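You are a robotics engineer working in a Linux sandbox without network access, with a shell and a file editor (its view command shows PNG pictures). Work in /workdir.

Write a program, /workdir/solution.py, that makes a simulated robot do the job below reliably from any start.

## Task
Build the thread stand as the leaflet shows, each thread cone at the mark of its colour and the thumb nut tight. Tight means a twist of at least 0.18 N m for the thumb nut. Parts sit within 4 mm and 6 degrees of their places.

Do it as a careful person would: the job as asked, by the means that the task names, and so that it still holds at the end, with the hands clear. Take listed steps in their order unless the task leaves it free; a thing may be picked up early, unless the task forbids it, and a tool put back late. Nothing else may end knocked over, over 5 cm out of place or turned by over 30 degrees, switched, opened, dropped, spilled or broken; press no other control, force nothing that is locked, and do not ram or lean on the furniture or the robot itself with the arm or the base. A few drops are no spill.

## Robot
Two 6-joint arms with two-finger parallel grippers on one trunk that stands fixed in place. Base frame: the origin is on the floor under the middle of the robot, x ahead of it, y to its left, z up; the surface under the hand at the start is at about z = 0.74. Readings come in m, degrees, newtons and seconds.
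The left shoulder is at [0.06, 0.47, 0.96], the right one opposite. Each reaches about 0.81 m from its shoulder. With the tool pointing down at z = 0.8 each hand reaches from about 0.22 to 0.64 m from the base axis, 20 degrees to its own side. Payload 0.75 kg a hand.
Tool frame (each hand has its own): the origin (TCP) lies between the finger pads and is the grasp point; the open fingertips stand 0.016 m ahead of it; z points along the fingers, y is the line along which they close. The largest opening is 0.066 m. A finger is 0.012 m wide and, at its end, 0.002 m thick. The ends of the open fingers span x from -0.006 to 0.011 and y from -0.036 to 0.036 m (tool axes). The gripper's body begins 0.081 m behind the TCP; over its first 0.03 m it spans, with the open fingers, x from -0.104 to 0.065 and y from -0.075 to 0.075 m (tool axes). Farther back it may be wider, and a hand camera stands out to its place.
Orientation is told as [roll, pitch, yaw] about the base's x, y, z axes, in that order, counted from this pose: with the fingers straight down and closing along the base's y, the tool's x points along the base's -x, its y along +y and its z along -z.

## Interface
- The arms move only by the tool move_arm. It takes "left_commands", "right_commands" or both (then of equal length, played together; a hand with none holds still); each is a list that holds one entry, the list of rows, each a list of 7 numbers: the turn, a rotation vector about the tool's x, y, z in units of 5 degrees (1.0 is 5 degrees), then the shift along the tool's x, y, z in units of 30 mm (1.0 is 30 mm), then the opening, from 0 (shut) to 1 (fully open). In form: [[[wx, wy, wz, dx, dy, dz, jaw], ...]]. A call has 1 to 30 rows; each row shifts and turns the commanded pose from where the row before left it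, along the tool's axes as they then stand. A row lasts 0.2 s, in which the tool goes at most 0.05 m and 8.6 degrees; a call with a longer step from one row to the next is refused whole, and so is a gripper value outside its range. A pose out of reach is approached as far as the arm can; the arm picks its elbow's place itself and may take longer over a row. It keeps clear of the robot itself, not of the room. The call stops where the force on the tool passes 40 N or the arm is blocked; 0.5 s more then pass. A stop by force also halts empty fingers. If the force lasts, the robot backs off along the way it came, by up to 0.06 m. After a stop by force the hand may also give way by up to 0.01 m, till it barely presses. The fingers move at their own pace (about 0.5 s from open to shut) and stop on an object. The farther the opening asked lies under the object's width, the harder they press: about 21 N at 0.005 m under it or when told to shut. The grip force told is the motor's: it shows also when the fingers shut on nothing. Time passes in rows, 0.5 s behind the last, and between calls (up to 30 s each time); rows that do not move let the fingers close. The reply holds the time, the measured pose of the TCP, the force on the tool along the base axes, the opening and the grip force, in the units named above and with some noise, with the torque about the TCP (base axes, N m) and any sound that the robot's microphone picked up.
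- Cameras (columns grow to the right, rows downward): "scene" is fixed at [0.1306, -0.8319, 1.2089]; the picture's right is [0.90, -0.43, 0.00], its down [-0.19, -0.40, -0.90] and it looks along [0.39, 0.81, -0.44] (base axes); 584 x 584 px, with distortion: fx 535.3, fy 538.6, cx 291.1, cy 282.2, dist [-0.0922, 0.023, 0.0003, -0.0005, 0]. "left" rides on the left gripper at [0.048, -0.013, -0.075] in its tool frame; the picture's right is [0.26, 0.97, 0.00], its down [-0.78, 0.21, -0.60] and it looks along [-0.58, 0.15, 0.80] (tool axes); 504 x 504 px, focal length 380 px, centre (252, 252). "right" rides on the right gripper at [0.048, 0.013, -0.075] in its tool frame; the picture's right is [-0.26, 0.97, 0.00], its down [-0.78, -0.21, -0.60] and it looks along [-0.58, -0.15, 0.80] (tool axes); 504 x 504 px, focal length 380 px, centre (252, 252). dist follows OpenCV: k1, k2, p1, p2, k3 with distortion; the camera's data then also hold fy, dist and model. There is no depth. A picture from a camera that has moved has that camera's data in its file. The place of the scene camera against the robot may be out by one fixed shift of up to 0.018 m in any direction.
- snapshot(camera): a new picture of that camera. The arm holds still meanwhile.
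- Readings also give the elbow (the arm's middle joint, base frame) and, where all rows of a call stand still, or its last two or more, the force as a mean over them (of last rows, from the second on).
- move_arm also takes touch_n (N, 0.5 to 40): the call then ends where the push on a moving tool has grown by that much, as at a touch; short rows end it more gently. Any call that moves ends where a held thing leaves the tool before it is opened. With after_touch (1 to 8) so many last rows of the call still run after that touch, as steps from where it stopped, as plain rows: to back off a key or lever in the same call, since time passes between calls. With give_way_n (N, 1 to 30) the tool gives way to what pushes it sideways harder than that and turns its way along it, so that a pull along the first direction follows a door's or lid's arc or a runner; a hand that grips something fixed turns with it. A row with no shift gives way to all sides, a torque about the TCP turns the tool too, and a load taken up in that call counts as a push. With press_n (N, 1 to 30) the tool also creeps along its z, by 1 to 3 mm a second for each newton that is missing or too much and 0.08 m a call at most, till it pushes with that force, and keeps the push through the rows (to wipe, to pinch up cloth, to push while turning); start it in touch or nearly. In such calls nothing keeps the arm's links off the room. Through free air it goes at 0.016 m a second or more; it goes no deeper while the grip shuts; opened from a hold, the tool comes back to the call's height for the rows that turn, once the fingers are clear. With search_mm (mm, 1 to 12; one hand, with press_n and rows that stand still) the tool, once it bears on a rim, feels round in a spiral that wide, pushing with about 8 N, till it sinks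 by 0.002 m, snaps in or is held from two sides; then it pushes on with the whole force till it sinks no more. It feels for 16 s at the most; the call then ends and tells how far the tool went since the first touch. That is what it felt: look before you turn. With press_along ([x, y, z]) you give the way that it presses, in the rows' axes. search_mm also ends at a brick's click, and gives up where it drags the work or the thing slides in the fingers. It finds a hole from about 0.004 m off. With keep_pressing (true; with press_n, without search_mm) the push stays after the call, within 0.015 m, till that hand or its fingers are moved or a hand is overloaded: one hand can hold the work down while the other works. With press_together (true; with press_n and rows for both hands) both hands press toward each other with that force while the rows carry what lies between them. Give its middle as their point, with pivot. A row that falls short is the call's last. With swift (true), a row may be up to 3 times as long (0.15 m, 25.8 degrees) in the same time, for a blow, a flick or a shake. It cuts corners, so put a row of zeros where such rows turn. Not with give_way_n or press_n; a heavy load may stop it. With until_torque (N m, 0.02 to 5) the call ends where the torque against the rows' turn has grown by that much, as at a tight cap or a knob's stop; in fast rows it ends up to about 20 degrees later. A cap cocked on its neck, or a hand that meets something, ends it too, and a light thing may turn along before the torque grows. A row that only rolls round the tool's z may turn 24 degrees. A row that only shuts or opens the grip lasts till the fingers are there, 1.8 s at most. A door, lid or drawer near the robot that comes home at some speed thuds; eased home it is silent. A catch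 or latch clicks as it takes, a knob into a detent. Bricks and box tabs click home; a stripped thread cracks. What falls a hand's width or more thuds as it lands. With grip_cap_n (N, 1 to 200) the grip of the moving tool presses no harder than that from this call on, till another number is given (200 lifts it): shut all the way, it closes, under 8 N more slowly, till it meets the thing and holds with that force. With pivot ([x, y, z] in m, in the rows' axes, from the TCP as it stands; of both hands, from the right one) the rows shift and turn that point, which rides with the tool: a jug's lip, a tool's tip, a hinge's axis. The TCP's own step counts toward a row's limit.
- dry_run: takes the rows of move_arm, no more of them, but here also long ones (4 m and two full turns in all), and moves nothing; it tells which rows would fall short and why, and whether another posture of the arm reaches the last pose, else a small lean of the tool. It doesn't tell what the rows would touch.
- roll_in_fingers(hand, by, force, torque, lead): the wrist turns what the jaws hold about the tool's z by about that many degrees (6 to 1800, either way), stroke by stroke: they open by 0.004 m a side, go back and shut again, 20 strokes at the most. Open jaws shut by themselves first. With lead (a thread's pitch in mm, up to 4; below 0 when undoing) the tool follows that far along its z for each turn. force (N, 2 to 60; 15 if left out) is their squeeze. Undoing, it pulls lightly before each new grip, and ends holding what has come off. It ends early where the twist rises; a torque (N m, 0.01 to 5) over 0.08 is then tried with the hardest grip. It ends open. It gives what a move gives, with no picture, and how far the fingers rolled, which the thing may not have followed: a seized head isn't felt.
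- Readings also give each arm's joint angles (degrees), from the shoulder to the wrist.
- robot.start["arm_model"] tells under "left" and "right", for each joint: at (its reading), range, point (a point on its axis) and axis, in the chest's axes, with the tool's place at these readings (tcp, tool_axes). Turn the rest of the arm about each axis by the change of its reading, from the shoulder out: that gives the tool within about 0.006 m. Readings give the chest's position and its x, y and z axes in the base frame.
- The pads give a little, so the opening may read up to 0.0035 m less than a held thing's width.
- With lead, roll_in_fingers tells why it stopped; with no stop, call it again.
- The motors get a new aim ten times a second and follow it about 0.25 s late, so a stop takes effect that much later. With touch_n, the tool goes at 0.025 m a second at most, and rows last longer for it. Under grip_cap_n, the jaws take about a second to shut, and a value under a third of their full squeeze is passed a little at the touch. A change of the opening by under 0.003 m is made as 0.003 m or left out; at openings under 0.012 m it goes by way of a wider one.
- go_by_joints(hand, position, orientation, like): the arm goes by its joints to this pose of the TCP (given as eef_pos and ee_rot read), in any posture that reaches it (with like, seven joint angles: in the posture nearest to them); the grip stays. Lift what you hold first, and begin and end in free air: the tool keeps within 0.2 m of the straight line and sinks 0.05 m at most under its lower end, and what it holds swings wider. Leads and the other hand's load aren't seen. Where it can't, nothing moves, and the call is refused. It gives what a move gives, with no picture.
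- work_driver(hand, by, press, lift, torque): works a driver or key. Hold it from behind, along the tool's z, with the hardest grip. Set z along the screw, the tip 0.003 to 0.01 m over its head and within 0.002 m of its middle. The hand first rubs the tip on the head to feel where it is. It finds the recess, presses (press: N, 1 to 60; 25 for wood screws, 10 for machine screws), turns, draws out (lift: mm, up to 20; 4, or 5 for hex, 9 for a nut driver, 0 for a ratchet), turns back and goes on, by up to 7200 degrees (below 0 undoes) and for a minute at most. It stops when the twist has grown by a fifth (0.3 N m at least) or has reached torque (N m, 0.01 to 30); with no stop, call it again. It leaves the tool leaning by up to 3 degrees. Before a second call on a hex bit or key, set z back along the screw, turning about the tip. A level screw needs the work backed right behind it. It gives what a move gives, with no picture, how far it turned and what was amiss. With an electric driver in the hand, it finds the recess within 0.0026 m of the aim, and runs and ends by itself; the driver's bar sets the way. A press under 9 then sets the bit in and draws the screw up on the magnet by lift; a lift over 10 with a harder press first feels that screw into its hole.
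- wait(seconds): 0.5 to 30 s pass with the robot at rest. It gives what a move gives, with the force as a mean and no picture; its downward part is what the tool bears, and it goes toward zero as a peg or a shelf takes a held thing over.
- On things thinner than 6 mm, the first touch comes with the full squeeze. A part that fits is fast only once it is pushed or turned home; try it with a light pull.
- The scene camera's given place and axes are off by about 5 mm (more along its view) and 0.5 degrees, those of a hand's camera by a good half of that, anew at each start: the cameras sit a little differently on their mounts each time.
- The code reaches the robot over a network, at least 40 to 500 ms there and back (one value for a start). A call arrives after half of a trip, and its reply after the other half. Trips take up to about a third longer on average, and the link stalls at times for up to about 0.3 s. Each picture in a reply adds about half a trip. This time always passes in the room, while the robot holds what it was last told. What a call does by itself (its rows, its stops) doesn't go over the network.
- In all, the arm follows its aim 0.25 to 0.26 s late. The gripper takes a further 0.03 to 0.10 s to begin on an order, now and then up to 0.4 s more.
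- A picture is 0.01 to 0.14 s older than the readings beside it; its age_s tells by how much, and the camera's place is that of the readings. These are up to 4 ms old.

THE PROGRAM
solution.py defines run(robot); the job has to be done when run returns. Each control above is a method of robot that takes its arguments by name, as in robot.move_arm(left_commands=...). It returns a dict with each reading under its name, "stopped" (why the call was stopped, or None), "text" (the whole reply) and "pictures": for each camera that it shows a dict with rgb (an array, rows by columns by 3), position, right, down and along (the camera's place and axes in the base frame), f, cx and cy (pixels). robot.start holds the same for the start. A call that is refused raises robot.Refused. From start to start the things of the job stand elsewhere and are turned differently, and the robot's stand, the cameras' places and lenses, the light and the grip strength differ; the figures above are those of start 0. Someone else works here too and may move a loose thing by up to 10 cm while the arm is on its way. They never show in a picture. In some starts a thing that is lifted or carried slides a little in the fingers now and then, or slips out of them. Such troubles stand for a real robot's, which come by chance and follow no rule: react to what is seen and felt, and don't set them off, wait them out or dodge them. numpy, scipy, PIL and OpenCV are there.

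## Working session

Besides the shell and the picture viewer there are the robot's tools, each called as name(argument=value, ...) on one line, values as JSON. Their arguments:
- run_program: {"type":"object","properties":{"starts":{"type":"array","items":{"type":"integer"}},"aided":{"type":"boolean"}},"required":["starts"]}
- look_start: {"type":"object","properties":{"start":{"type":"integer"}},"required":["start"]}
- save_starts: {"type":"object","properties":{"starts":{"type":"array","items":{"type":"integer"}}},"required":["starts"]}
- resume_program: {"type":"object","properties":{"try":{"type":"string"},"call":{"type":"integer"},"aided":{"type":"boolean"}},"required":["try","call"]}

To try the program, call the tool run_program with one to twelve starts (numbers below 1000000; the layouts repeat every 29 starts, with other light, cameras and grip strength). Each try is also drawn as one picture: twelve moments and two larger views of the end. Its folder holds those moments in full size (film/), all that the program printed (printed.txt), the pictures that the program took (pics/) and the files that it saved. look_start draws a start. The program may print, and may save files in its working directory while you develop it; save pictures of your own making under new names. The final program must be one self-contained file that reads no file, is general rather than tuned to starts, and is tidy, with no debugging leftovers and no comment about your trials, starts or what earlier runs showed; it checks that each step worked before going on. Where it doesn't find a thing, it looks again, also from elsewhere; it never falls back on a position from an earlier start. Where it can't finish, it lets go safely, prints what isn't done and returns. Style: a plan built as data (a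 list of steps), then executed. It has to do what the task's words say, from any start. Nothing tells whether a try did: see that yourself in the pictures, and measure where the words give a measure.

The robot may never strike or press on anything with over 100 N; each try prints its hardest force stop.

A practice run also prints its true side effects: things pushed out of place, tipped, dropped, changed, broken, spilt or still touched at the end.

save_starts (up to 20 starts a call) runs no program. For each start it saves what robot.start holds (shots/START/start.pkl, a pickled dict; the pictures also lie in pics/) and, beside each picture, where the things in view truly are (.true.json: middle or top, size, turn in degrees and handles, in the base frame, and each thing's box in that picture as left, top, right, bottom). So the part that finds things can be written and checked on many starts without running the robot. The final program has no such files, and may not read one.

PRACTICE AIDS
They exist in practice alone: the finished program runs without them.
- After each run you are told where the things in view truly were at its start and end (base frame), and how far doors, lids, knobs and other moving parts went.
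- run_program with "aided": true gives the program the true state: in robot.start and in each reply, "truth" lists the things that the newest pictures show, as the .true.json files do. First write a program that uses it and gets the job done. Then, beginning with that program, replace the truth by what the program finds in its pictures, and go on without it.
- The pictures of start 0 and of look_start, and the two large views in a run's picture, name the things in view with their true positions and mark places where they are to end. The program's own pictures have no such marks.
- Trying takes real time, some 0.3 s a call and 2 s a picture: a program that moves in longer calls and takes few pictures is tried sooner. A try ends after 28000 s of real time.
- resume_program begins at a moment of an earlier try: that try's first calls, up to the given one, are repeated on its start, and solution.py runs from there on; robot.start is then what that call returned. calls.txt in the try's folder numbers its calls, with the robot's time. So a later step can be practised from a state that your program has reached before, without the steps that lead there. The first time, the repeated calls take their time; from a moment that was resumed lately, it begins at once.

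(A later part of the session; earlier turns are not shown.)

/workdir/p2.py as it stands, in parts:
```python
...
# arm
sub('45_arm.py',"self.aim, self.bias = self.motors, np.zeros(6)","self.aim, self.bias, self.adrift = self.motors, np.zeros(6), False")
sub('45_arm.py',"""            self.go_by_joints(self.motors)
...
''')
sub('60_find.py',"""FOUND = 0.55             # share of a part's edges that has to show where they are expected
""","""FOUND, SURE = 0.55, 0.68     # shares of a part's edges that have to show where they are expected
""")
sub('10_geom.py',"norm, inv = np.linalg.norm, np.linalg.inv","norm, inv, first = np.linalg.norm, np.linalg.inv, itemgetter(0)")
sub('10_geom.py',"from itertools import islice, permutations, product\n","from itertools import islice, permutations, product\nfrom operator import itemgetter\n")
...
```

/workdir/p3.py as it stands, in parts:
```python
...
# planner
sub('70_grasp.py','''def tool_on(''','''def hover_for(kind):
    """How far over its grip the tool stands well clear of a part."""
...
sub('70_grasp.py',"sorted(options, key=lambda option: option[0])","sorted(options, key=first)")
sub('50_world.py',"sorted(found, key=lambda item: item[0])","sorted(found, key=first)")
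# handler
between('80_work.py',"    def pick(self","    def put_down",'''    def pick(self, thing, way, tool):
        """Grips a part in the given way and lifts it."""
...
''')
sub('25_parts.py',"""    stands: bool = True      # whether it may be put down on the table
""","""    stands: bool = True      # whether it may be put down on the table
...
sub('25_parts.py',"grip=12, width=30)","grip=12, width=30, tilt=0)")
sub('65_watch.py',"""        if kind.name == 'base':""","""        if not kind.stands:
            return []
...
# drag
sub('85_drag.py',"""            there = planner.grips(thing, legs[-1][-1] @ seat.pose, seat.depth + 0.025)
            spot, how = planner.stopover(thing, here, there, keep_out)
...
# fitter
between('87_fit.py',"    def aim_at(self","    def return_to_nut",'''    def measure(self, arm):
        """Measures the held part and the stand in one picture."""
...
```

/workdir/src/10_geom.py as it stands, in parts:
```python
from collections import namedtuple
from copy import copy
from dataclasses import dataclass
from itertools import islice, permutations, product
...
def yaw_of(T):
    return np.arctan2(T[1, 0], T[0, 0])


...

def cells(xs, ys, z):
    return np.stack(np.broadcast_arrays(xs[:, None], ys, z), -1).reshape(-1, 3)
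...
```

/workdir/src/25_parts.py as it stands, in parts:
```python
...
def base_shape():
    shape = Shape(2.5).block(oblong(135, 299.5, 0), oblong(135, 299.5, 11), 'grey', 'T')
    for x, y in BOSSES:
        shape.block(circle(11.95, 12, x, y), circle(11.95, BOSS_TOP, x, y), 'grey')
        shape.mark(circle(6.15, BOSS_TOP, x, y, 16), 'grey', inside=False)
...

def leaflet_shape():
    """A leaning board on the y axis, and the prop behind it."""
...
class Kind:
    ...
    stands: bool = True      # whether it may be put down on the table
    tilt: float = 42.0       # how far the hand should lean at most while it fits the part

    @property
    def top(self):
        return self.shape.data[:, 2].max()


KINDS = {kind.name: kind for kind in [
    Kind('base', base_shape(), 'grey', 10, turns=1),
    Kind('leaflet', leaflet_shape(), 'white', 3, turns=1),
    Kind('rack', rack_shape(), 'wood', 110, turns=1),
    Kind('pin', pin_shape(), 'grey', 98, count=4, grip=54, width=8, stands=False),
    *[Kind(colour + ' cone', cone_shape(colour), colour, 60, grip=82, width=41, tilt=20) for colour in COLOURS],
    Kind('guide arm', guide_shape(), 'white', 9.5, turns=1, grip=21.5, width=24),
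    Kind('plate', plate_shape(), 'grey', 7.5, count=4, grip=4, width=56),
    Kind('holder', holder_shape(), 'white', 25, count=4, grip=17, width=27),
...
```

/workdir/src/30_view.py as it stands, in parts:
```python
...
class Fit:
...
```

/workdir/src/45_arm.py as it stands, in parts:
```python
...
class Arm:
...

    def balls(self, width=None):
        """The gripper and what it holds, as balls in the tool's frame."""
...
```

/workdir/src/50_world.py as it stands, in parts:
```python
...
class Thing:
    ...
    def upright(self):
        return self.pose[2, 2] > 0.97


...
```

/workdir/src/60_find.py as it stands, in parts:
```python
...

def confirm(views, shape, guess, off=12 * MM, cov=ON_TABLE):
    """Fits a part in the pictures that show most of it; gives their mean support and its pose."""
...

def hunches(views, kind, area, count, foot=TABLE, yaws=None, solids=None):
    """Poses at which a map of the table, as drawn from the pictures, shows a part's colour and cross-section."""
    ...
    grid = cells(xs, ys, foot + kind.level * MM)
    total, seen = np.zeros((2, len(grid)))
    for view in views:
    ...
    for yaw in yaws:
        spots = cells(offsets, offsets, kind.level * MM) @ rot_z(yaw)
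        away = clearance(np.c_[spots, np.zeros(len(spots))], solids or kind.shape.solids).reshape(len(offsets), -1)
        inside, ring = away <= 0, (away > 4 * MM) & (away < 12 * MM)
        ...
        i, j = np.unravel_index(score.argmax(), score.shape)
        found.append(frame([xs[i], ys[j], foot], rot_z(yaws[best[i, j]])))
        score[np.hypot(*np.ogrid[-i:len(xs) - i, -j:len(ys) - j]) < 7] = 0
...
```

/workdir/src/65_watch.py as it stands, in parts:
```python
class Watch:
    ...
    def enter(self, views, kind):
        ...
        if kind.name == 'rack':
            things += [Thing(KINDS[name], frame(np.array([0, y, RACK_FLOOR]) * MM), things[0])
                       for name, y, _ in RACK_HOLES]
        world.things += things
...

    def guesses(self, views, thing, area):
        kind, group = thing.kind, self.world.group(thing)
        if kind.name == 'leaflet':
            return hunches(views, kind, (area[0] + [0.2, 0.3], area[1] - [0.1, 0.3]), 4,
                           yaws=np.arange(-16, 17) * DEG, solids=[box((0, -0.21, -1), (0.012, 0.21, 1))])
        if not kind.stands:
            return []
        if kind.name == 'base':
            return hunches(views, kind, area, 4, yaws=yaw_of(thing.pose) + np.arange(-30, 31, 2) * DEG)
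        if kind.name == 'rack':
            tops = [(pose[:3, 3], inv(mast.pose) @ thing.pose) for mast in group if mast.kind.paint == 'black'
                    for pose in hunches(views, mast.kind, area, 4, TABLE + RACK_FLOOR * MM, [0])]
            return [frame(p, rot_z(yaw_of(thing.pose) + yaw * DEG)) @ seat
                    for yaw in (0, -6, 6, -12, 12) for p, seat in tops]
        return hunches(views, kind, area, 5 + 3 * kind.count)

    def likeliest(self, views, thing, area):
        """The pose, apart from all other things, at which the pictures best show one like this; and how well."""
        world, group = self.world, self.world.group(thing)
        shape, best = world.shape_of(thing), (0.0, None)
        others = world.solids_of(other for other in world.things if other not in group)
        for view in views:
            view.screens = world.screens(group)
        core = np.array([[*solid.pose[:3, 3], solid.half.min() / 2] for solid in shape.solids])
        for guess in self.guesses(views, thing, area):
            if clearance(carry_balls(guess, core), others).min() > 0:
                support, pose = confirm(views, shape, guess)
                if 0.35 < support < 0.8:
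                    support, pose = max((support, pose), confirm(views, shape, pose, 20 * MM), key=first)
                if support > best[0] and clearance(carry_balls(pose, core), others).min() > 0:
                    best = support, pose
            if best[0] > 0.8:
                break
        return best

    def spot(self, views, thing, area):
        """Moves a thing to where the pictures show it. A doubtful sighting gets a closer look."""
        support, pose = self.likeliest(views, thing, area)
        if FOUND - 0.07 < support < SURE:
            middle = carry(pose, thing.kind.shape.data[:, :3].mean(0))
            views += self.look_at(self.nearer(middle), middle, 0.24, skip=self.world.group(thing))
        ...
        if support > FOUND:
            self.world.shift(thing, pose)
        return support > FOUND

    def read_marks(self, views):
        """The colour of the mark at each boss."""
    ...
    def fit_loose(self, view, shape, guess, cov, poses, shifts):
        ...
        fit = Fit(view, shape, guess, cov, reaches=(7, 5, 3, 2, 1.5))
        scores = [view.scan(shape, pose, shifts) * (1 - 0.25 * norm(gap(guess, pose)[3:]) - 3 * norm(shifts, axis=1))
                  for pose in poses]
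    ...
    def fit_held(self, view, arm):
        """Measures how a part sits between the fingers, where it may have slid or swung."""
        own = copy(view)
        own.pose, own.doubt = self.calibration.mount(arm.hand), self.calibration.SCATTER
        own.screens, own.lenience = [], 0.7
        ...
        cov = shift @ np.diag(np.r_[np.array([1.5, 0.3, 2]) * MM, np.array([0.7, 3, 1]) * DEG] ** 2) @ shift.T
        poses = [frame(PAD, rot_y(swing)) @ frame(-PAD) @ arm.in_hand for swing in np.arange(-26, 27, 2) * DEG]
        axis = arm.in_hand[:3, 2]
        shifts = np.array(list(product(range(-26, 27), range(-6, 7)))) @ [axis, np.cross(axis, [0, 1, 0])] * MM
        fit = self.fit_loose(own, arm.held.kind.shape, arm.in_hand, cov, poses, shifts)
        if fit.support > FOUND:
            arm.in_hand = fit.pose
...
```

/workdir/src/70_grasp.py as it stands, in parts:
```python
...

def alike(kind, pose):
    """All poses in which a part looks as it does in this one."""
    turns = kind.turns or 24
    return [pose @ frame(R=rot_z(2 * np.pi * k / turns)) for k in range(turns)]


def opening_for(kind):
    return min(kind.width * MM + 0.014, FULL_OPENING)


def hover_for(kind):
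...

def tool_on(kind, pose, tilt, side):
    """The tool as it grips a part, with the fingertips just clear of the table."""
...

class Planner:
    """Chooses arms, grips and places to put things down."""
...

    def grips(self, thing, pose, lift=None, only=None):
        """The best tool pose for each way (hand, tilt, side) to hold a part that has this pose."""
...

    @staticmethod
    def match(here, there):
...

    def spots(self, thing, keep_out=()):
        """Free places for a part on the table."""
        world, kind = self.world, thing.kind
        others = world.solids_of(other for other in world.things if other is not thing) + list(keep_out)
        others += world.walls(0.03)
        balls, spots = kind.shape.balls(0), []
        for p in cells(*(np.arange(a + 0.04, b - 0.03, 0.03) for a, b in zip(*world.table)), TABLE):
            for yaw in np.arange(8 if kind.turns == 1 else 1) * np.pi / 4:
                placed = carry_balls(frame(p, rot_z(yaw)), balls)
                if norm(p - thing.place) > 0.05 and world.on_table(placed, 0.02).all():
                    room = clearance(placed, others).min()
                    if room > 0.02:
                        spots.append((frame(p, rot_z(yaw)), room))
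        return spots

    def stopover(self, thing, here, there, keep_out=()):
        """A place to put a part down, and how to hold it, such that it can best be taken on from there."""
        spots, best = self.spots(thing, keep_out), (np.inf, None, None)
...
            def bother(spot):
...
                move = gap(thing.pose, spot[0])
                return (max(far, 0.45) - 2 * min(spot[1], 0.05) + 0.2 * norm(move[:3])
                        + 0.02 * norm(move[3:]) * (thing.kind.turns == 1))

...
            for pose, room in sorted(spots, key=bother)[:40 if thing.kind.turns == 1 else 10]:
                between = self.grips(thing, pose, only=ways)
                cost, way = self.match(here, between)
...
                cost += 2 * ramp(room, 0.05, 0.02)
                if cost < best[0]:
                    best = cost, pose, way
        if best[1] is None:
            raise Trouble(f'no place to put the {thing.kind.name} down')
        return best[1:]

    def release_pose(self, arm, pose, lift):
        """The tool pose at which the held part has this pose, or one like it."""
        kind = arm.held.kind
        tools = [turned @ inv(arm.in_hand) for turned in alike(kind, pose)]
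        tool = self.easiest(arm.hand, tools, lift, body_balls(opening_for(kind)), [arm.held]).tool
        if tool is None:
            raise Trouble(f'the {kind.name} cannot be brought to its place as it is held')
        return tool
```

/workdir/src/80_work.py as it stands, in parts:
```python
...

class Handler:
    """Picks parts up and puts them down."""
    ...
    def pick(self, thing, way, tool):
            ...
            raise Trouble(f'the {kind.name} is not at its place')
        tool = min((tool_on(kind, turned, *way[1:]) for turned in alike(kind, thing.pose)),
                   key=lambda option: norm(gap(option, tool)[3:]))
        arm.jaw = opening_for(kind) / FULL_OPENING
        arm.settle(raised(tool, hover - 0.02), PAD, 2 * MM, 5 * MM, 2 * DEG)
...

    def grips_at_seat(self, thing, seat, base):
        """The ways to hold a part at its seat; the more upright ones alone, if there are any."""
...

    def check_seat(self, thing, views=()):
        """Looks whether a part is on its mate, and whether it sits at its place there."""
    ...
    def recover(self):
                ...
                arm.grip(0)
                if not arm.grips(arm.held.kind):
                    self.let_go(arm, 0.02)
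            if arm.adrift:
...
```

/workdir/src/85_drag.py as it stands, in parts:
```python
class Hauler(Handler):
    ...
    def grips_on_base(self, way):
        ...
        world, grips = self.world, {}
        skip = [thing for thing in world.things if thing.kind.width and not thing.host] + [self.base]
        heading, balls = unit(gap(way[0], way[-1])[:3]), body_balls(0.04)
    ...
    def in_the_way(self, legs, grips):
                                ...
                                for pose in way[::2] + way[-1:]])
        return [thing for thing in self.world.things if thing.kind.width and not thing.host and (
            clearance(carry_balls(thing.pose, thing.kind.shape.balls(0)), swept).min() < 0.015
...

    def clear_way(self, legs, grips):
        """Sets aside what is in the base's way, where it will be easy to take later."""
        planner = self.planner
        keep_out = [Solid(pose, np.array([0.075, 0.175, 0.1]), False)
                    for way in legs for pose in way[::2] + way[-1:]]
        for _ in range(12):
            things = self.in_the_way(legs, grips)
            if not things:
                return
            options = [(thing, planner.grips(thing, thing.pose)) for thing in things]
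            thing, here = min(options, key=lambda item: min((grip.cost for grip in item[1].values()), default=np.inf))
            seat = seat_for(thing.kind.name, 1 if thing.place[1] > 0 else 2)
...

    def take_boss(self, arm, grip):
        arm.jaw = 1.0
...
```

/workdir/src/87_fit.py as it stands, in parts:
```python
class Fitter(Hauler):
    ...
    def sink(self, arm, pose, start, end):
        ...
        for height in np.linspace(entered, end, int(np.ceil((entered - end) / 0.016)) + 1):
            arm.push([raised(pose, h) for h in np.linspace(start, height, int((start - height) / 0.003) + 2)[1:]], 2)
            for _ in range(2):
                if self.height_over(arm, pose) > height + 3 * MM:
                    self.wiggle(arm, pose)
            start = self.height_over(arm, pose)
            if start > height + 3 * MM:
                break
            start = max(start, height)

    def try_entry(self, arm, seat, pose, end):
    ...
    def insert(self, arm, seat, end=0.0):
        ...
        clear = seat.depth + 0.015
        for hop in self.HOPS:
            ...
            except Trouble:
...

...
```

```bash
cd /workdir
cat > p4.py <<'E'
from p1 import *
# ---- parts
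sub('25_parts.py',"""    for x, y in BOSSES:
        shape.block(circle(11.95""","""    shape.solids = [box((-0.0675, -0.15, 0), (0.0675, 0.15, 0.007))]      # fingertips may touch its top
    for x, y in BOSSES:
        shape.block(circle(11.95""")
sub('25_parts.py',"Kind('base', base_shape(), 'grey', 10, turns=1)","Kind('base', base_shape(), 'grey', 6.5, turns=1)")
sub('25_parts.py',"tilt: float = 42.0 ","tilt: float = 28.0 ")
sub('25_parts.py',"""        return self.shape.data[:, 2].max()
""","""        return self.shape.data[:, 2].max()

    @property
    def lying(self):
        \"\"\"Its pose when it lies along x on a level surface, or None if it is too flat to fall over.\"\"\"
        profile = self.shape.data[:, [0, 2]]
        if self.top > np.ptp(profile[:, 0]) and self.width:
            hull = ConvexHull(profile)
            _, lean, offset = hull.equations[np.argmax(np.ptp(profile[hull.simplices, 1], axis=1) * hull.equations[:, 0])]
            return frame(-offset * UP, rot_y(np.pi / 2 + np.arcsin(lean)))
""")
sub('10_geom.py',"""    return np.arctan2(T[1, 0], T[0, 0])
""","""    return np.arctan2(-T[0, 1], T[1, 1])
""")
sub('10_geom.py',"""def cells(""","""def laid(p, axis):
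    \"\"\"A pose at p whose z runs along an axis and whose y is level.\"\"\"
    return frame(p, rot_z(np.arctan2(axis[1], axis[0])) @ rot_y(np.arccos(unit(axis)[2])))


def cells(""")
# ---- world
sub('50_world.py',"""        return self.pose[2, 2] > 0.97
""","""        return self.pose[2, 2] > 0.97 and self.place[2] < TABLE + 7 * MM

    @property
    def loose(self):
        return self.kind.width > 0 and not self.host and not self.held
""")
sub('50_world.py',"""    @property
    def middle(self):
        return carry(self.pose, UP * self.kind.top / 2)

""","")
# ---- finding
between('60_find.py',"def confirm(","def hunches(",'''def best_views(views, shape, pose):
    """Up to three pictures that show most of a part."""
    sizes = [view.outline(shape, pose)[4].sum() for view in views]
    return [views[i] for i in np.argsort(sizes)[::-1][:3] if sizes[i] > max(14, 0.45 * max(sizes))]


def agreement(views, shape, pose):
    return float(np.mean(sorted(Fit(view, shape, pose, spread(2, 1, 0.3, 1)).support for view in views)[-2:]))


def confirm(views, shape, guess, off=12 * MM):
    """Fits a part that rests on the table; gives the support that it has in the pictures, and its pose."""
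    views = best_views(views, shape, guess)
    if not views:
        return 0.0, guess
    best = max((locate(view, shape, guess, off) for view in views), key=lambda fit: fit.count * fit.support)
    return agreement(views, shape, best.pose), best.pose


def triangulate(views, shape, guess):
    """The same for a part that may lean on something: each picture narrows down what the last left open."""
    views = best_views(views, shape, guess)
    if len(views) < 2:
        return 0.0, guess
    fit = locate(views[0], shape, guess, 8 * MM, spread(8, 7, 8, 8))
    for view in views[1:] + views:
        fit = Fit(view, shape, fit.pose, fit.cov + spread(0.3, 0.3, 0.3, 0.3), reaches=(8, 5, 3, 2, 1.5))
    return agreement(views, shape, fit.pose), fit.pose


def rods(view, kind, count):
    """The ends, in pixels, of the likeliest pairs of lines that a slender part's shaft may have drawn."""
    scale = view.focal / norm(view.at_height([view.centre[0], SIZE * 0.35], TABLE + 0.015) - view.pose[:3, 3])
    half, side = 0.047 * scale, abs(kind.shape.data[0, :2]).max() * scale
    known = np.ones((SIZE, SIZE), np.float32)
    for shape, pose in view.screens:
        for uv in view.outline(shape, pose)[1]:
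            cv2.circle(known, np.int32(np.round(uv)), 3, 0.3, -1)
    slopes = [cv2.GaussianBlur(slope * known, (0, 0), 1.0) for slope in view.slopes()]
    best, angles = np.zeros((2, SIZE, SIZE), np.float32)
    v, u = np.ogrid[(slice(-int(1.3 * half), int(1.3 * half) + 1),) * 2]
    for angle in np.arange(90) * 2 * DEG:
        along, across = abs(u * np.cos(angle) + v * np.sin(angle)), v * np.cos(angle) - u * np.sin(angle)
        slope, length = slopes[heading(np.array([[-np.sin(angle), np.cos(angle)]]))[0]], np.sign(half - along)
        lines = [np.float32(ramp(abs(across - offset), 1.5, 0.5) * length) for offset in (-side, side)]
        score = np.minimum(*(cv2.filter2D(slope, -1, line, borderType=cv2.BORDER_CONSTANT) for line in lines))
        angles[score > best], best = angle, np.maximum(score, best)
    for _ in range(count):
        row, col = np.unravel_index(best.argmax(), best.shape)
        cv2.circle(best, (int(col), int(row)), int(half / 2), 0, -1)
        yield [col, row] + np.outer([-half, half], [np.cos(angles[row, col]), np.sin(angles[row, col])])


def fallen_rods(views, kind):
    """Poses at which a slender part may lie, on the table or across what stands there."""
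    slides = np.arange(-16, 17, 2)[:, None] * MM
    for view, others in [(view, [other for other in views if other is not view]) for view in views[-2:]]:
        for ends in rods(view, kind, 3):
            options = []
            for heights, order in product(product((5, 16, 26, 36), repeat=2), (1, -1) if kind.turns else (1,)):
                foot, head = (view.at_height(end, TABLE + h * MM) for end, h in zip(ends[::order], heights))
                pose = laid((foot + head) / 2 - 0.048 * unit(head - foot), head - foot)
                scores = sum(seer.scan(kind.shape, pose, slides * pose[:3, 2]) for seer in [view] + others[-3:])
                options.append((scores.max(), pose @ frame(slides[scores.argmax()] * UP)))
            yield max(options, key=first)[1]


''')
between('60_find.py',"def hunches(","    total, seen = np.zeros((2, len(grid)))",'''def hunches(views, kind, area, count, rest=np.eye(4), yaws=None, solids=None):
    """Poses at which a map of the table, as drawn from the pictures, shows a part's colour and cross-section.

    `rest` is the part's pose over the table, before it is turned and shifted.
    """
    level = carry(rest, UP * kind.level * MM)[2]
    span = int(norm(carry(rest, kind.shape.data[:, :3])[:, :2], axis=1).max() / PITCH) + 5
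    xs, ys = (np.arange(a - 5 * PITCH, b + 5 * PITCH, PITCH) for a, b in zip(*area))
    grid = cells(xs, ys, TABLE + level)
''')
sub('60_find.py',"""        spots = cells(offsets, offsets, kind.level * MM) @ rot_z(yaw)
""","""        spots = carry(inv(rest), cells(offsets, offsets, level) @ rot_z(yaw))
""")
sub('60_find.py',"found.append(frame([xs[i], ys[j], foot], rot_z(yaws[best[i, j]])))","found.append(frame([xs[i], ys[j], TABLE], rot_z(yaws[best[i, j]])) @ rest)")
between('65_watch.py',"    def guesses(self","    def spot(self",'''    def guesses(self, views, thing, area):
        """Poses at which a thing may stand as it should."""
        kind = thing.kind
        if kind.name == 'leaflet':
            return hunches(views, kind, (area[0] + [0.2, 0.3], area[1] - [0.1, 0.3]), 4,
                           yaws=np.arange(-16, 17) * DEG, solids=[box((0, -0.21, -1), (0.012, 0.21, 1))])
        if kind.name == 'base':
            return hunches(views, kind, area, 4, yaws=yaw_of(thing.pose) + np.arange(-30, 31, 2) * DEG)
        if kind.name == 'rack':
            return self.rack_guesses(views, thing, area)
        if not kind.stands:
            return [self.world.one('rack').pose @ hole for name, hole in rack_holes() if name == kind.name]
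        return hunches(views, kind, area, 5 + 3 * kind.count)

    def rack_guesses(self, views, rack, area):
        """The rack is found by the black parts of the masts in it, which also tell how it is turned."""
        masts = [mast for mast in self.world.group(rack) if mast.kind.paint == 'black']
        tops = [[(pose[:3, 3], inv(mast.pose) @ rack.pose)
                 for pose in hunches(views, mast.kind, area, 4, frame(UP * RACK_FLOOR * MM), [0])] for mast in masts]
        options = [(*top, yaw_of(rack.pose)) for top in sum(tops, [])]
        for (upper, _), (lower, seat) in product(*tops) if len(masts) == 2 else ():
            if abs(norm(upper - lower) - 0.045) < 0.012:
                options.insert(0, (lower, seat, np.arctan2(*(upper - lower)[:2] * [-1, 1])))
        return [frame(p, rot_z(yaw + more * DEG)) @ seat for more in (0, -6, 6, -12, 12) for p, seat, yaw in options]

    def mishaps(self, views, kind, area):
        """Poses at which a part may have come to rest after a fall."""
        if not kind.stands:
            return fallen_rods(views, kind)
        rests = [raised(rest, height) for rest in (kind.lying, np.eye(4)) if rest is not None for height in (0, 0.016)]
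        return [pose for rest in rests for pose in hunches(
            views, kind, area, 3, rest, np.arange(24) * 15 * DEG if rest[2, 2] < 0.5 else None)]

    def likeliest(self, views, thing, area):
        """The pose, apart from all other things, at which the pictures best show one like this; and how well."""
        world, group = self.world, self.world.group(thing)
        shape, best = world.shape_of(thing), (0.0, None)
        others = world.solids_of(other for other in world.things if other not in group
                                 and (thing.kind.stands or other.kind.name != 'rack'))
        for view in views:
            view.screens = world.screens(group)
        core = np.array([[*solid.pose[:3, 3], solid.half.min() / 2] for solid in shape.solids])

        def free(pose):
            balls = carry_balls(pose, core)
            return clearance(balls, others).min() > 0 and balls[:, 2].min() > TABLE and world.on_table(balls).any()

        for guess in filter(free, self.guesses(views, thing, area)):
            support, pose = confirm(views, shape, guess)
            if 0.35 < support < 0.8:
                support, pose = max((support, pose), confirm(views, shape, pose, 20 * MM), key=first)
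            best = max(best, (support * free(pose), pose), key=first)
            if best[0] > 0.8:
                break
        if best[0] < SURE and thing.lost and thing.kind.width:
            for guess in self.mishaps(views, thing.kind, area):
                support, pose = triangulate(views, shape, guess)
                pose = pose if thing.kind.turns else laid(pose[:3, 3], pose[:3, 2])
                best = max(best, ((support - 0.05) * free(pose), pose), key=first)
        return best

''')
sub('65_watch.py',"""            self.world.shift(thing, pose)
        return support > FOUND
""","""            self.world.shift(thing, pose)
            thing.host = self.world.one('rack') if thing.upright and not thing.kind.stands else None
        return support > FOUND
""")
sub('65_watch.py',"""[Thing(KINDS[name], frame(np.array([0, y, RACK_FLOOR]) * MM), things[0])
                       for name, y, _ in RACK_HOLES]""","""[Thing(KINDS[name], hole, things[0]) for name, hole in rack_holes()]""")
sub('25_parts.py',"""def leaflet_shape""","""def rack_holes():
    \"\"\"Each slender part's name and its pose in the rack.\"\"\"
    return [(name, frame(np.array([0, y, RACK_FLOOR]) * MM)) for name, y, _ in RACK_HOLES]


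def leaflet_shape""")
sub('65_watch.py',"""        fit = self.fit_loose(own, arm.held.kind.shape, arm.in_hand, cov, poses, shifts)
""","""        fit = self.fit_loose(own, kind.shape, arm.in_hand, cov, swung(26, 2), shifts)
        if fit.support < FOUND + 0.05:
            spins = [frame(R=rot_z(spin)) for spin in np.arange(-44, 45, 4) * DEG] if kind.turns == 4 else []
            poses = swung(90, 3) + [pose @ spin for pose in swung(4, 4) for spin in spins]
            wide = self.fit_loose(own, kind.shape, arm.in_hand, cov, poses, shifts)
            fit = wide if wide.support > fit.support + 0.1 else fit
""")
sub('65_watch.py',"""        poses = [frame(PAD, rot_y(swing)) @ frame(-PAD) @ arm.in_hand for swing in np.arange(-26, 27, 2) * DEG]
        axis = arm.in_hand[:3, 2]
""","""        kind, axis = arm.held.kind, arm.in_hand[:3, 2]
""")
sub('65_watch.py',"""        own = copy(view)
        own.pose""","""        def swung(most, step):
            return [frame(PAD, rot_y(a * DEG)) @ frame(-PAD) @ arm.in_hand for a in range(-most, most + 1, step)]

        own = copy(view)
        own.pose""")
sub('65_watch.py',"(1 - 0.25 * norm(gap(guess, pose)[3:]) -","(1 - 0.15 * norm(gap(guess, pose)[3:]) ** 0.5 -")
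# ---- planner
between('70_grasp.py',"def alike(","def opening_for",'''def alike(kind, pose):
    """All poses in which a part looks as it does in this one."""
    turns = kind.turns or 24
    poses = [pose @ frame(R=rot_z(2 * np.pi * k / turns)) for k in range(turns)]
    if kind.name == 'pin' and pose[2, 2] < 0.7:
        poses += [turned @ frame(UP * kind.top, rot_y(np.pi)) for turned in poses]
    return poses


''')
between('70_grasp.py',"def tool_on(","class Planner",'''def tools_on(kind, pose, tilt, side=0.0):
    """The poses in which the tool grips a part, with its fingertips just clear of what that rests on."""
    grip = tool_pose(UP * kind.grip * MM, side, tilt) @ frame(-PAD * [kind.name != 'thumb nut', 1, 1])
    floor = carry(pose, kind.shape.data[:, :3])[:, 2].min() + min(1.5, kind.width / 16) * MM
    fingers, tools = np.concatenate(finger_hulls(kind.width * MM)), []
    for tool in (turned @ grip for turned in alike(kind, pose)):
        rise = max(0, floor - carry(tool, fingers)[:, 2].min())
        if rise < 10 * MM and (pose[2, 2] > 0.7 or abs(tool[2, 1]) < 0.13):
            tools.append(raised(tool, rise))
    return tools


''')
between('70_grasp.py',"    def grips(self","    @staticmethod",'''    def grips(self, thing, pose, lift=None, only=None, skip=()):
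        """The best tool pose for each way (hand, tilt, side) to hold a part that has this pose."""
        kind, grips = thing.kind, {}
        balls = body_balls(opening_for(kind))
        sides = np.arange(4 if kind.turns == 1 else 1) * np.pi / 2
        for way in only or product(SIDE, TILTS, sides):
            hand, tilt, side = way
            if norm(pose[:3, 3] - shoulder(hand)) < 0.9:
                tools = tools_on(kind, pose, tilt, side)
                grip = self.easiest(hand, tools, lift or hover_for(kind), balls, [thing, *skip])
                if grip.tool is not None:
                    grips[way] = grip
        return grips

    def hindrances(self, things):
        """The fewest loose parts that keep the hands from one of these, and the room that the hand needs."""
        loose, options = [other for other in self.world.things if other.loose], []
        for thing in things:
            for (hand, _, _), grip in self.grips(thing, thing.pose, skip=loose).items():
                balls = arm_balls(hand, joints_for(hand, grip.tool), body_balls(opening_for(thing.kind)))
                near = [other for other in loose if other is not thing
                        and clearance(balls, self.world.solids_of([other])).min() < 6 * MM]
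                if near:
                    options.append((grip.cost + 3 * len(near), near, Solid(thing.pose, np.full(3, 0.13), True)))
        return min(options, key=first, default=(0, [], None))[1:]

''')
between('70_grasp.py',"    def spots(self","    def release_pose",'''    def spots(self, thing, keep_out=()):
        """Free places for a part on the table: upright if it can stand, else lying."""
        world, kind = self.world, thing.kind
        others = world.solids_of(other for other in world.things if other is not thing) + list(keep_out)
        others += world.walls(0.03)
        rest = np.eye(4) if kind.stands else kind.lying
        balls, spots = carry_balls(rest, kind.shape.balls(0)), []
        for p in cells(*(np.arange(a + 0.04, b - 0.03, 0.03) for a, b in zip(*world.table)), TABLE):
            for yaw in np.arange(1 if kind.stands and kind.turns != 1 else 8) * np.pi / 4:
                placed = carry_balls(frame(p, rot_z(yaw)), balls)
                if norm(p - thing.place) > 0.05 and world.on_table(placed, 0.02 if kind.stands else 0.06).all():
                    room = clearance(placed, others).min()
                    if room > 0.02:
                        spots.append((frame(p, rot_z(yaw)) @ rest, room))
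        return spots

    def stopover(self, thing, here, there, keep_out=()):
        """A place to put a part down, and how to hold it, such that it can best be taken on from there."""
        kind, spots, best = thing.kind, self.spots(thing, keep_out), (np.inf, None, None)
        turning, ample = kind.turns == 1 or not kind.stands, max(0.05, min(kind.top, 0.09))
        for giver, taker in product({way[0] for way in here}, {way[0] for way in there} or SIDE):
            def bother(spot):
                far = max(norm((spot[0][:3, 3] - shoulder(hand))[:2]) for hand in (giver, taker))
                move = gap(thing.pose, spot[0])
                return (max(far, 0.45) - 2 * min(spot[1], ample) + 0.2 * norm(move[:3])
                        + 0.02 * norm(move[3:]) * (kind.turns == 1))

            ways = {way for way in here if way[0] == giver} | {way for way in there if way[0] == taker}
            ranked, enough = sorted(spots, key=bother), 40 if turning else 10
            for pose, room in ranked[:enough] + ranked[enough:13 * enough:12]:
                between = self.grips(thing, pose, only=ways)
                cost, way = self.match(here, between)
                cost += min(self.match(between, there)[0], 20 + 20 * norm(pose[:3, 3] - shoulder(taker)))
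                cost += 2 * ramp(room, ample, 0.02)
                if cost < best[0]:
                    best = cost, pose, way
        if best[1] is None:
            raise Trouble(f'no place to put the {kind.name} down')
        return best[1:]

''')
sub('70_grasp.py',"""        tools = [turned @ inv(arm.in_hand) for turned in alike(kind, pose)]
""","""        tools = [turned @ inv(arm.in_hand) for turned in alike(kind, pose)]
        tools = [tool for tool in tools if pose[2, 2] > 0.7 or abs(tool[2, 1]) < 0.13]
""")
# ---- handler
sub('80_work.py',"""        tool = min((tool_on(kind, turned, *way[1:]) for turned in alike(kind, thing.pose)),
                   key=lambda option: norm(gap(option, tool)[3:]))
""","""        tool = min(tools_on(kind, thing.pose, *way[1:]), key=lambda option: norm(gap(option, tool)[3:]), default=tool)
""")
between('80_work.py',"    def grips_at_seat","    def check_seat",'''    def set_down(self, arm):
        """Gets the held part out of the hand, at the nearest place that suits."""
        thing, rack = arm.held, self.world.one('rack')
        spots = sorted((pose for pose, _ in self.planner.spots(thing)), key=lambda T: norm(gap(T, arm.part)[:3]))
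        holes = [rack.pose @ hole for name, hole in rack_holes() if name == thing.kind.name]
        holes = [hole for hole in holes if all(norm(hole[:3, 3] - other.place) > 0.01 for other in self.world.things)]
        for pose in holes + spots[:60:3]:
            with suppress(Trouble):
                self.planner.release_pose(arm, pose, HOVER)
                return self.put_down(arm, pose)
            if not arm.held:
                return

    def grips_at_seat(self, thing, seat, base):
        """The ways to hold a part at its seat; a steep one costs more than a stopover does."""
        grips = self.planner.grips(thing, base @ seat.pose, lift_at(thing.kind, seat))
        return {way: Grip(cost + 8 * (way[1] > thing.kind.tilt * DEG), tool) for way, (cost, tool) in grips.items()}

    def set_aside(self, things, keep_out, base):
        """Moves the handiest of some parts to where it will be easy to take later."""
        options = [(thing, self.planner.grips(thing, thing.pose)) for thing in things]
        thing, here = min(options, key=lambda item: min((grip.cost for grip in item[1].values()), default=np.inf))
        if not here:
            things, room = self.planner.hindrances(things)
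            if not things or len(keep_out) > 60:
                raise Trouble(f'the {thing.kind.name} cannot be reached')
            return self.set_aside(things, keep_out + [room] * 20, base)
        name, boss = thing.kind.name, 1 if thing.place[1] > 0 else 2
        boss = self.world.marks.index(name.split()[0]) if 'cone' in name else boss
        spot, way = self.planner.stopover(thing, here, self.grips_at_seat(thing, seat_for(name, boss), base), keep_out)
        self.put_down(self.pick(thing, way, here[way].tool), spot)

    def fetch(self, things, seat):
        """Picks up one of some like parts such that it can be brought to a seat, if need be by way of a stopover."""
        planner, kind = self.planner, things[0].kind
        for arm in self.arms.values():
            if arm.held in things:
                return arm
        for _ in range(7):
            there = self.grips_at_seat(things[0], seat, self.base.pose)
            options = [(thing, planner.grips(thing, thing.pose)) for thing in things]
            thing, here = min(options, key=lambda option: (planner.match(option[1], there)[0], -len(option[1])))
            cost, way = planner.match(here, there)
            if not there:
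                break
            if way and (cost < 7 + min(grip.cost for grip in there.values()) or not kind.stands):
                return self.pick(thing, way, here[way].tool)
            if here:
                spot, way = planner.stopover(thing, here, there)
                self.put_down(self.pick(thing, way, here[way].tool), spot)
            else:
                self.set_aside(things, [], self.base.pose)
        raise Trouble(f'the {kind.name} cannot be reached')

''')
sub('80_work.py',"""class Handler:""","""def lift_at(kind, seat):
    \"\"\"How far the hand rises to be clear of a seat, with the part or without it.\"\"\"
    return max(seat.depth, kind.top - kind.grip * MM) + 0.018


class Handler:""")
sub('80_work.py',"if not arm.grips(arm.held.kind):\n                    self.let_go","if arm.empty:\n                    self.let_go")
sub('45_arm.py',"""    def balls(self, width=None):""","""    @property
    def empty(self):
        return self.width < 2 * MM

    def balls(self, width=None):""")
sub('10_geom.py',"from copy import copy\n","from contextlib import suppress\nfrom copy import copy\n")
between('85_drag.py',"    def clear_way","    def take_boss",'''    def clear_way(self, legs, grips):
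        keep_out = [Solid(pose, np.array([0.075, 0.175, 0.1]), False)
                    for way in legs for pose in way[::2] + way[-1:]]
        for _ in range(14):
            things = self.in_the_way(legs, grips)
            if not things:
                return
            self.set_aside(things, keep_out, legs[-1][-1])
        raise Trouble('the way of the base is not clear')

''')
sub('85_drag.py',"[thing for thing in world.things if thing.kind.width and not thing.host] + [self.base]","[thing for thing in world.things if thing.loose] + [self.base]")
sub('85_drag.py',"if thing.kind.width and not thing.host and (","if thing.loose and (")
# ---- fitter
sub('87_fit.py',"""            arm.push([raised(pose, h) for h in np.linspace(start, height, int((start - height) / 0.003) + 2)[1:]], 2)
""","""            arm.line(raised(pose, height - 2.5 * MM) @ inv(arm.in_hand), 3 * MM, free=False)
""")
sub('87_fit.py',"""            start = self.height_over(arm, pose)
            if start > height + 3 * MM:
                break
            start = max(start, height)
""","""            if self.height_over(arm, pose) > height + 3 * MM:
                break
""")
sub('87_fit.py',"if arm.grips(arm.held.kind):","if not arm.empty:")
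sub('87_fit.py',"for hop in self.HOPS:","for hop in self.HOPS[:4 if arm.held.kind.stands else None]:")
sub('87_fit.py',"""        raise Trouble(f'the {arm.held.kind.name} does not go in')
""","""        kind = arm.held.kind
        if kind.stands:
            self.set_down(arm)
        raise Trouble(f'the {kind.name} does not go in')
""")
sub('87_fit.py',"self.let_go(arm, max(hover_for(thing.kind), seat.depth + 0.015))","self.let_go(arm, lift_at(thing.kind, seat))")
E
python p4.py; python -c "
from dev import *
for k in KINDS.values():
    if k.lying is not None: print(k.name,k.lying[:3,3]/MM,k.lying[:3,2])"
```

```text
pin [0.    0.    3.923] [1. 0. 0.]
blue cone [ 0.    0.   26.54] [ 0.997  0.    -0.076]
orange cone [ 0.    0.   26.54] [ 0.997  0.    -0.076]
red cone [ 0.    0.   26.54] [ 0.997  0.    -0.076]
green cone [ 0.    0.   26.54] [ 0.997  0.    -0.076]
holder [ 0.     0.    14.509] [ 0.999  0.    -0.054]
lower mast [0.    0.    7.747] [1.    0.    0.029]
upper mast [0.    0.    5.744] [0.999 0.    0.046]
```

```bash
cd /workdir && wc -l src/*.py && ls
```

```text
   105 src/10_geom.py
   131 src/15_kin.py
   127 src/20_shape.py
   136 src/25_parts.py
   227 src/30_view.py
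   117 src/40_calib.py
   170 src/45_arm.py
   151 src/50_world.py
   157 src/60_find.py
   264 src/65_watch.py
   148 src/70_grasp.py
   176 src/80_work.py
   135 src/85_drag.py
   180 src/87_fit.py
    44 src/90_plan.py
  2268 total
a.txt
an3.py
b.txt
ba0.py
dev.py
e1.py
e10.py
e11.py
e12.py
e13.py
e14.py
e15.py
e16.py
e17.py
e18.py
e19.py
e2.py
e3.py
e4.py
e5.py
e6.py
e7.py
e8.py
e9.py
ev.sh
fing.py
fn.sh
full.py
kin.py
lg.sh
mem.log
mk.py
mont.py
p1.py
p2.py
p3.py
p4.py
pics
rec.py
runs
shots
solution.py
src
src_027
start0
stats.py
t1.py
t10.py
t11.py
t12.py
t13.py
t14.py
t15.py
t16.py
t17.py
t18.py
t19.py
t2.py
t20.py
t21.py
t22.py
t23.py
t24.py
t25.py
t26.py
t27.py
t28.py
t29.py
t3.py
t30.py
t31.py
t32.py
t4.py
t5.py
t6.py
t7.py
t8.py
t9.py
top.py
v
w0.pkl
w13.pkl
w20.pkl
w27.pkl
xlib.py
```

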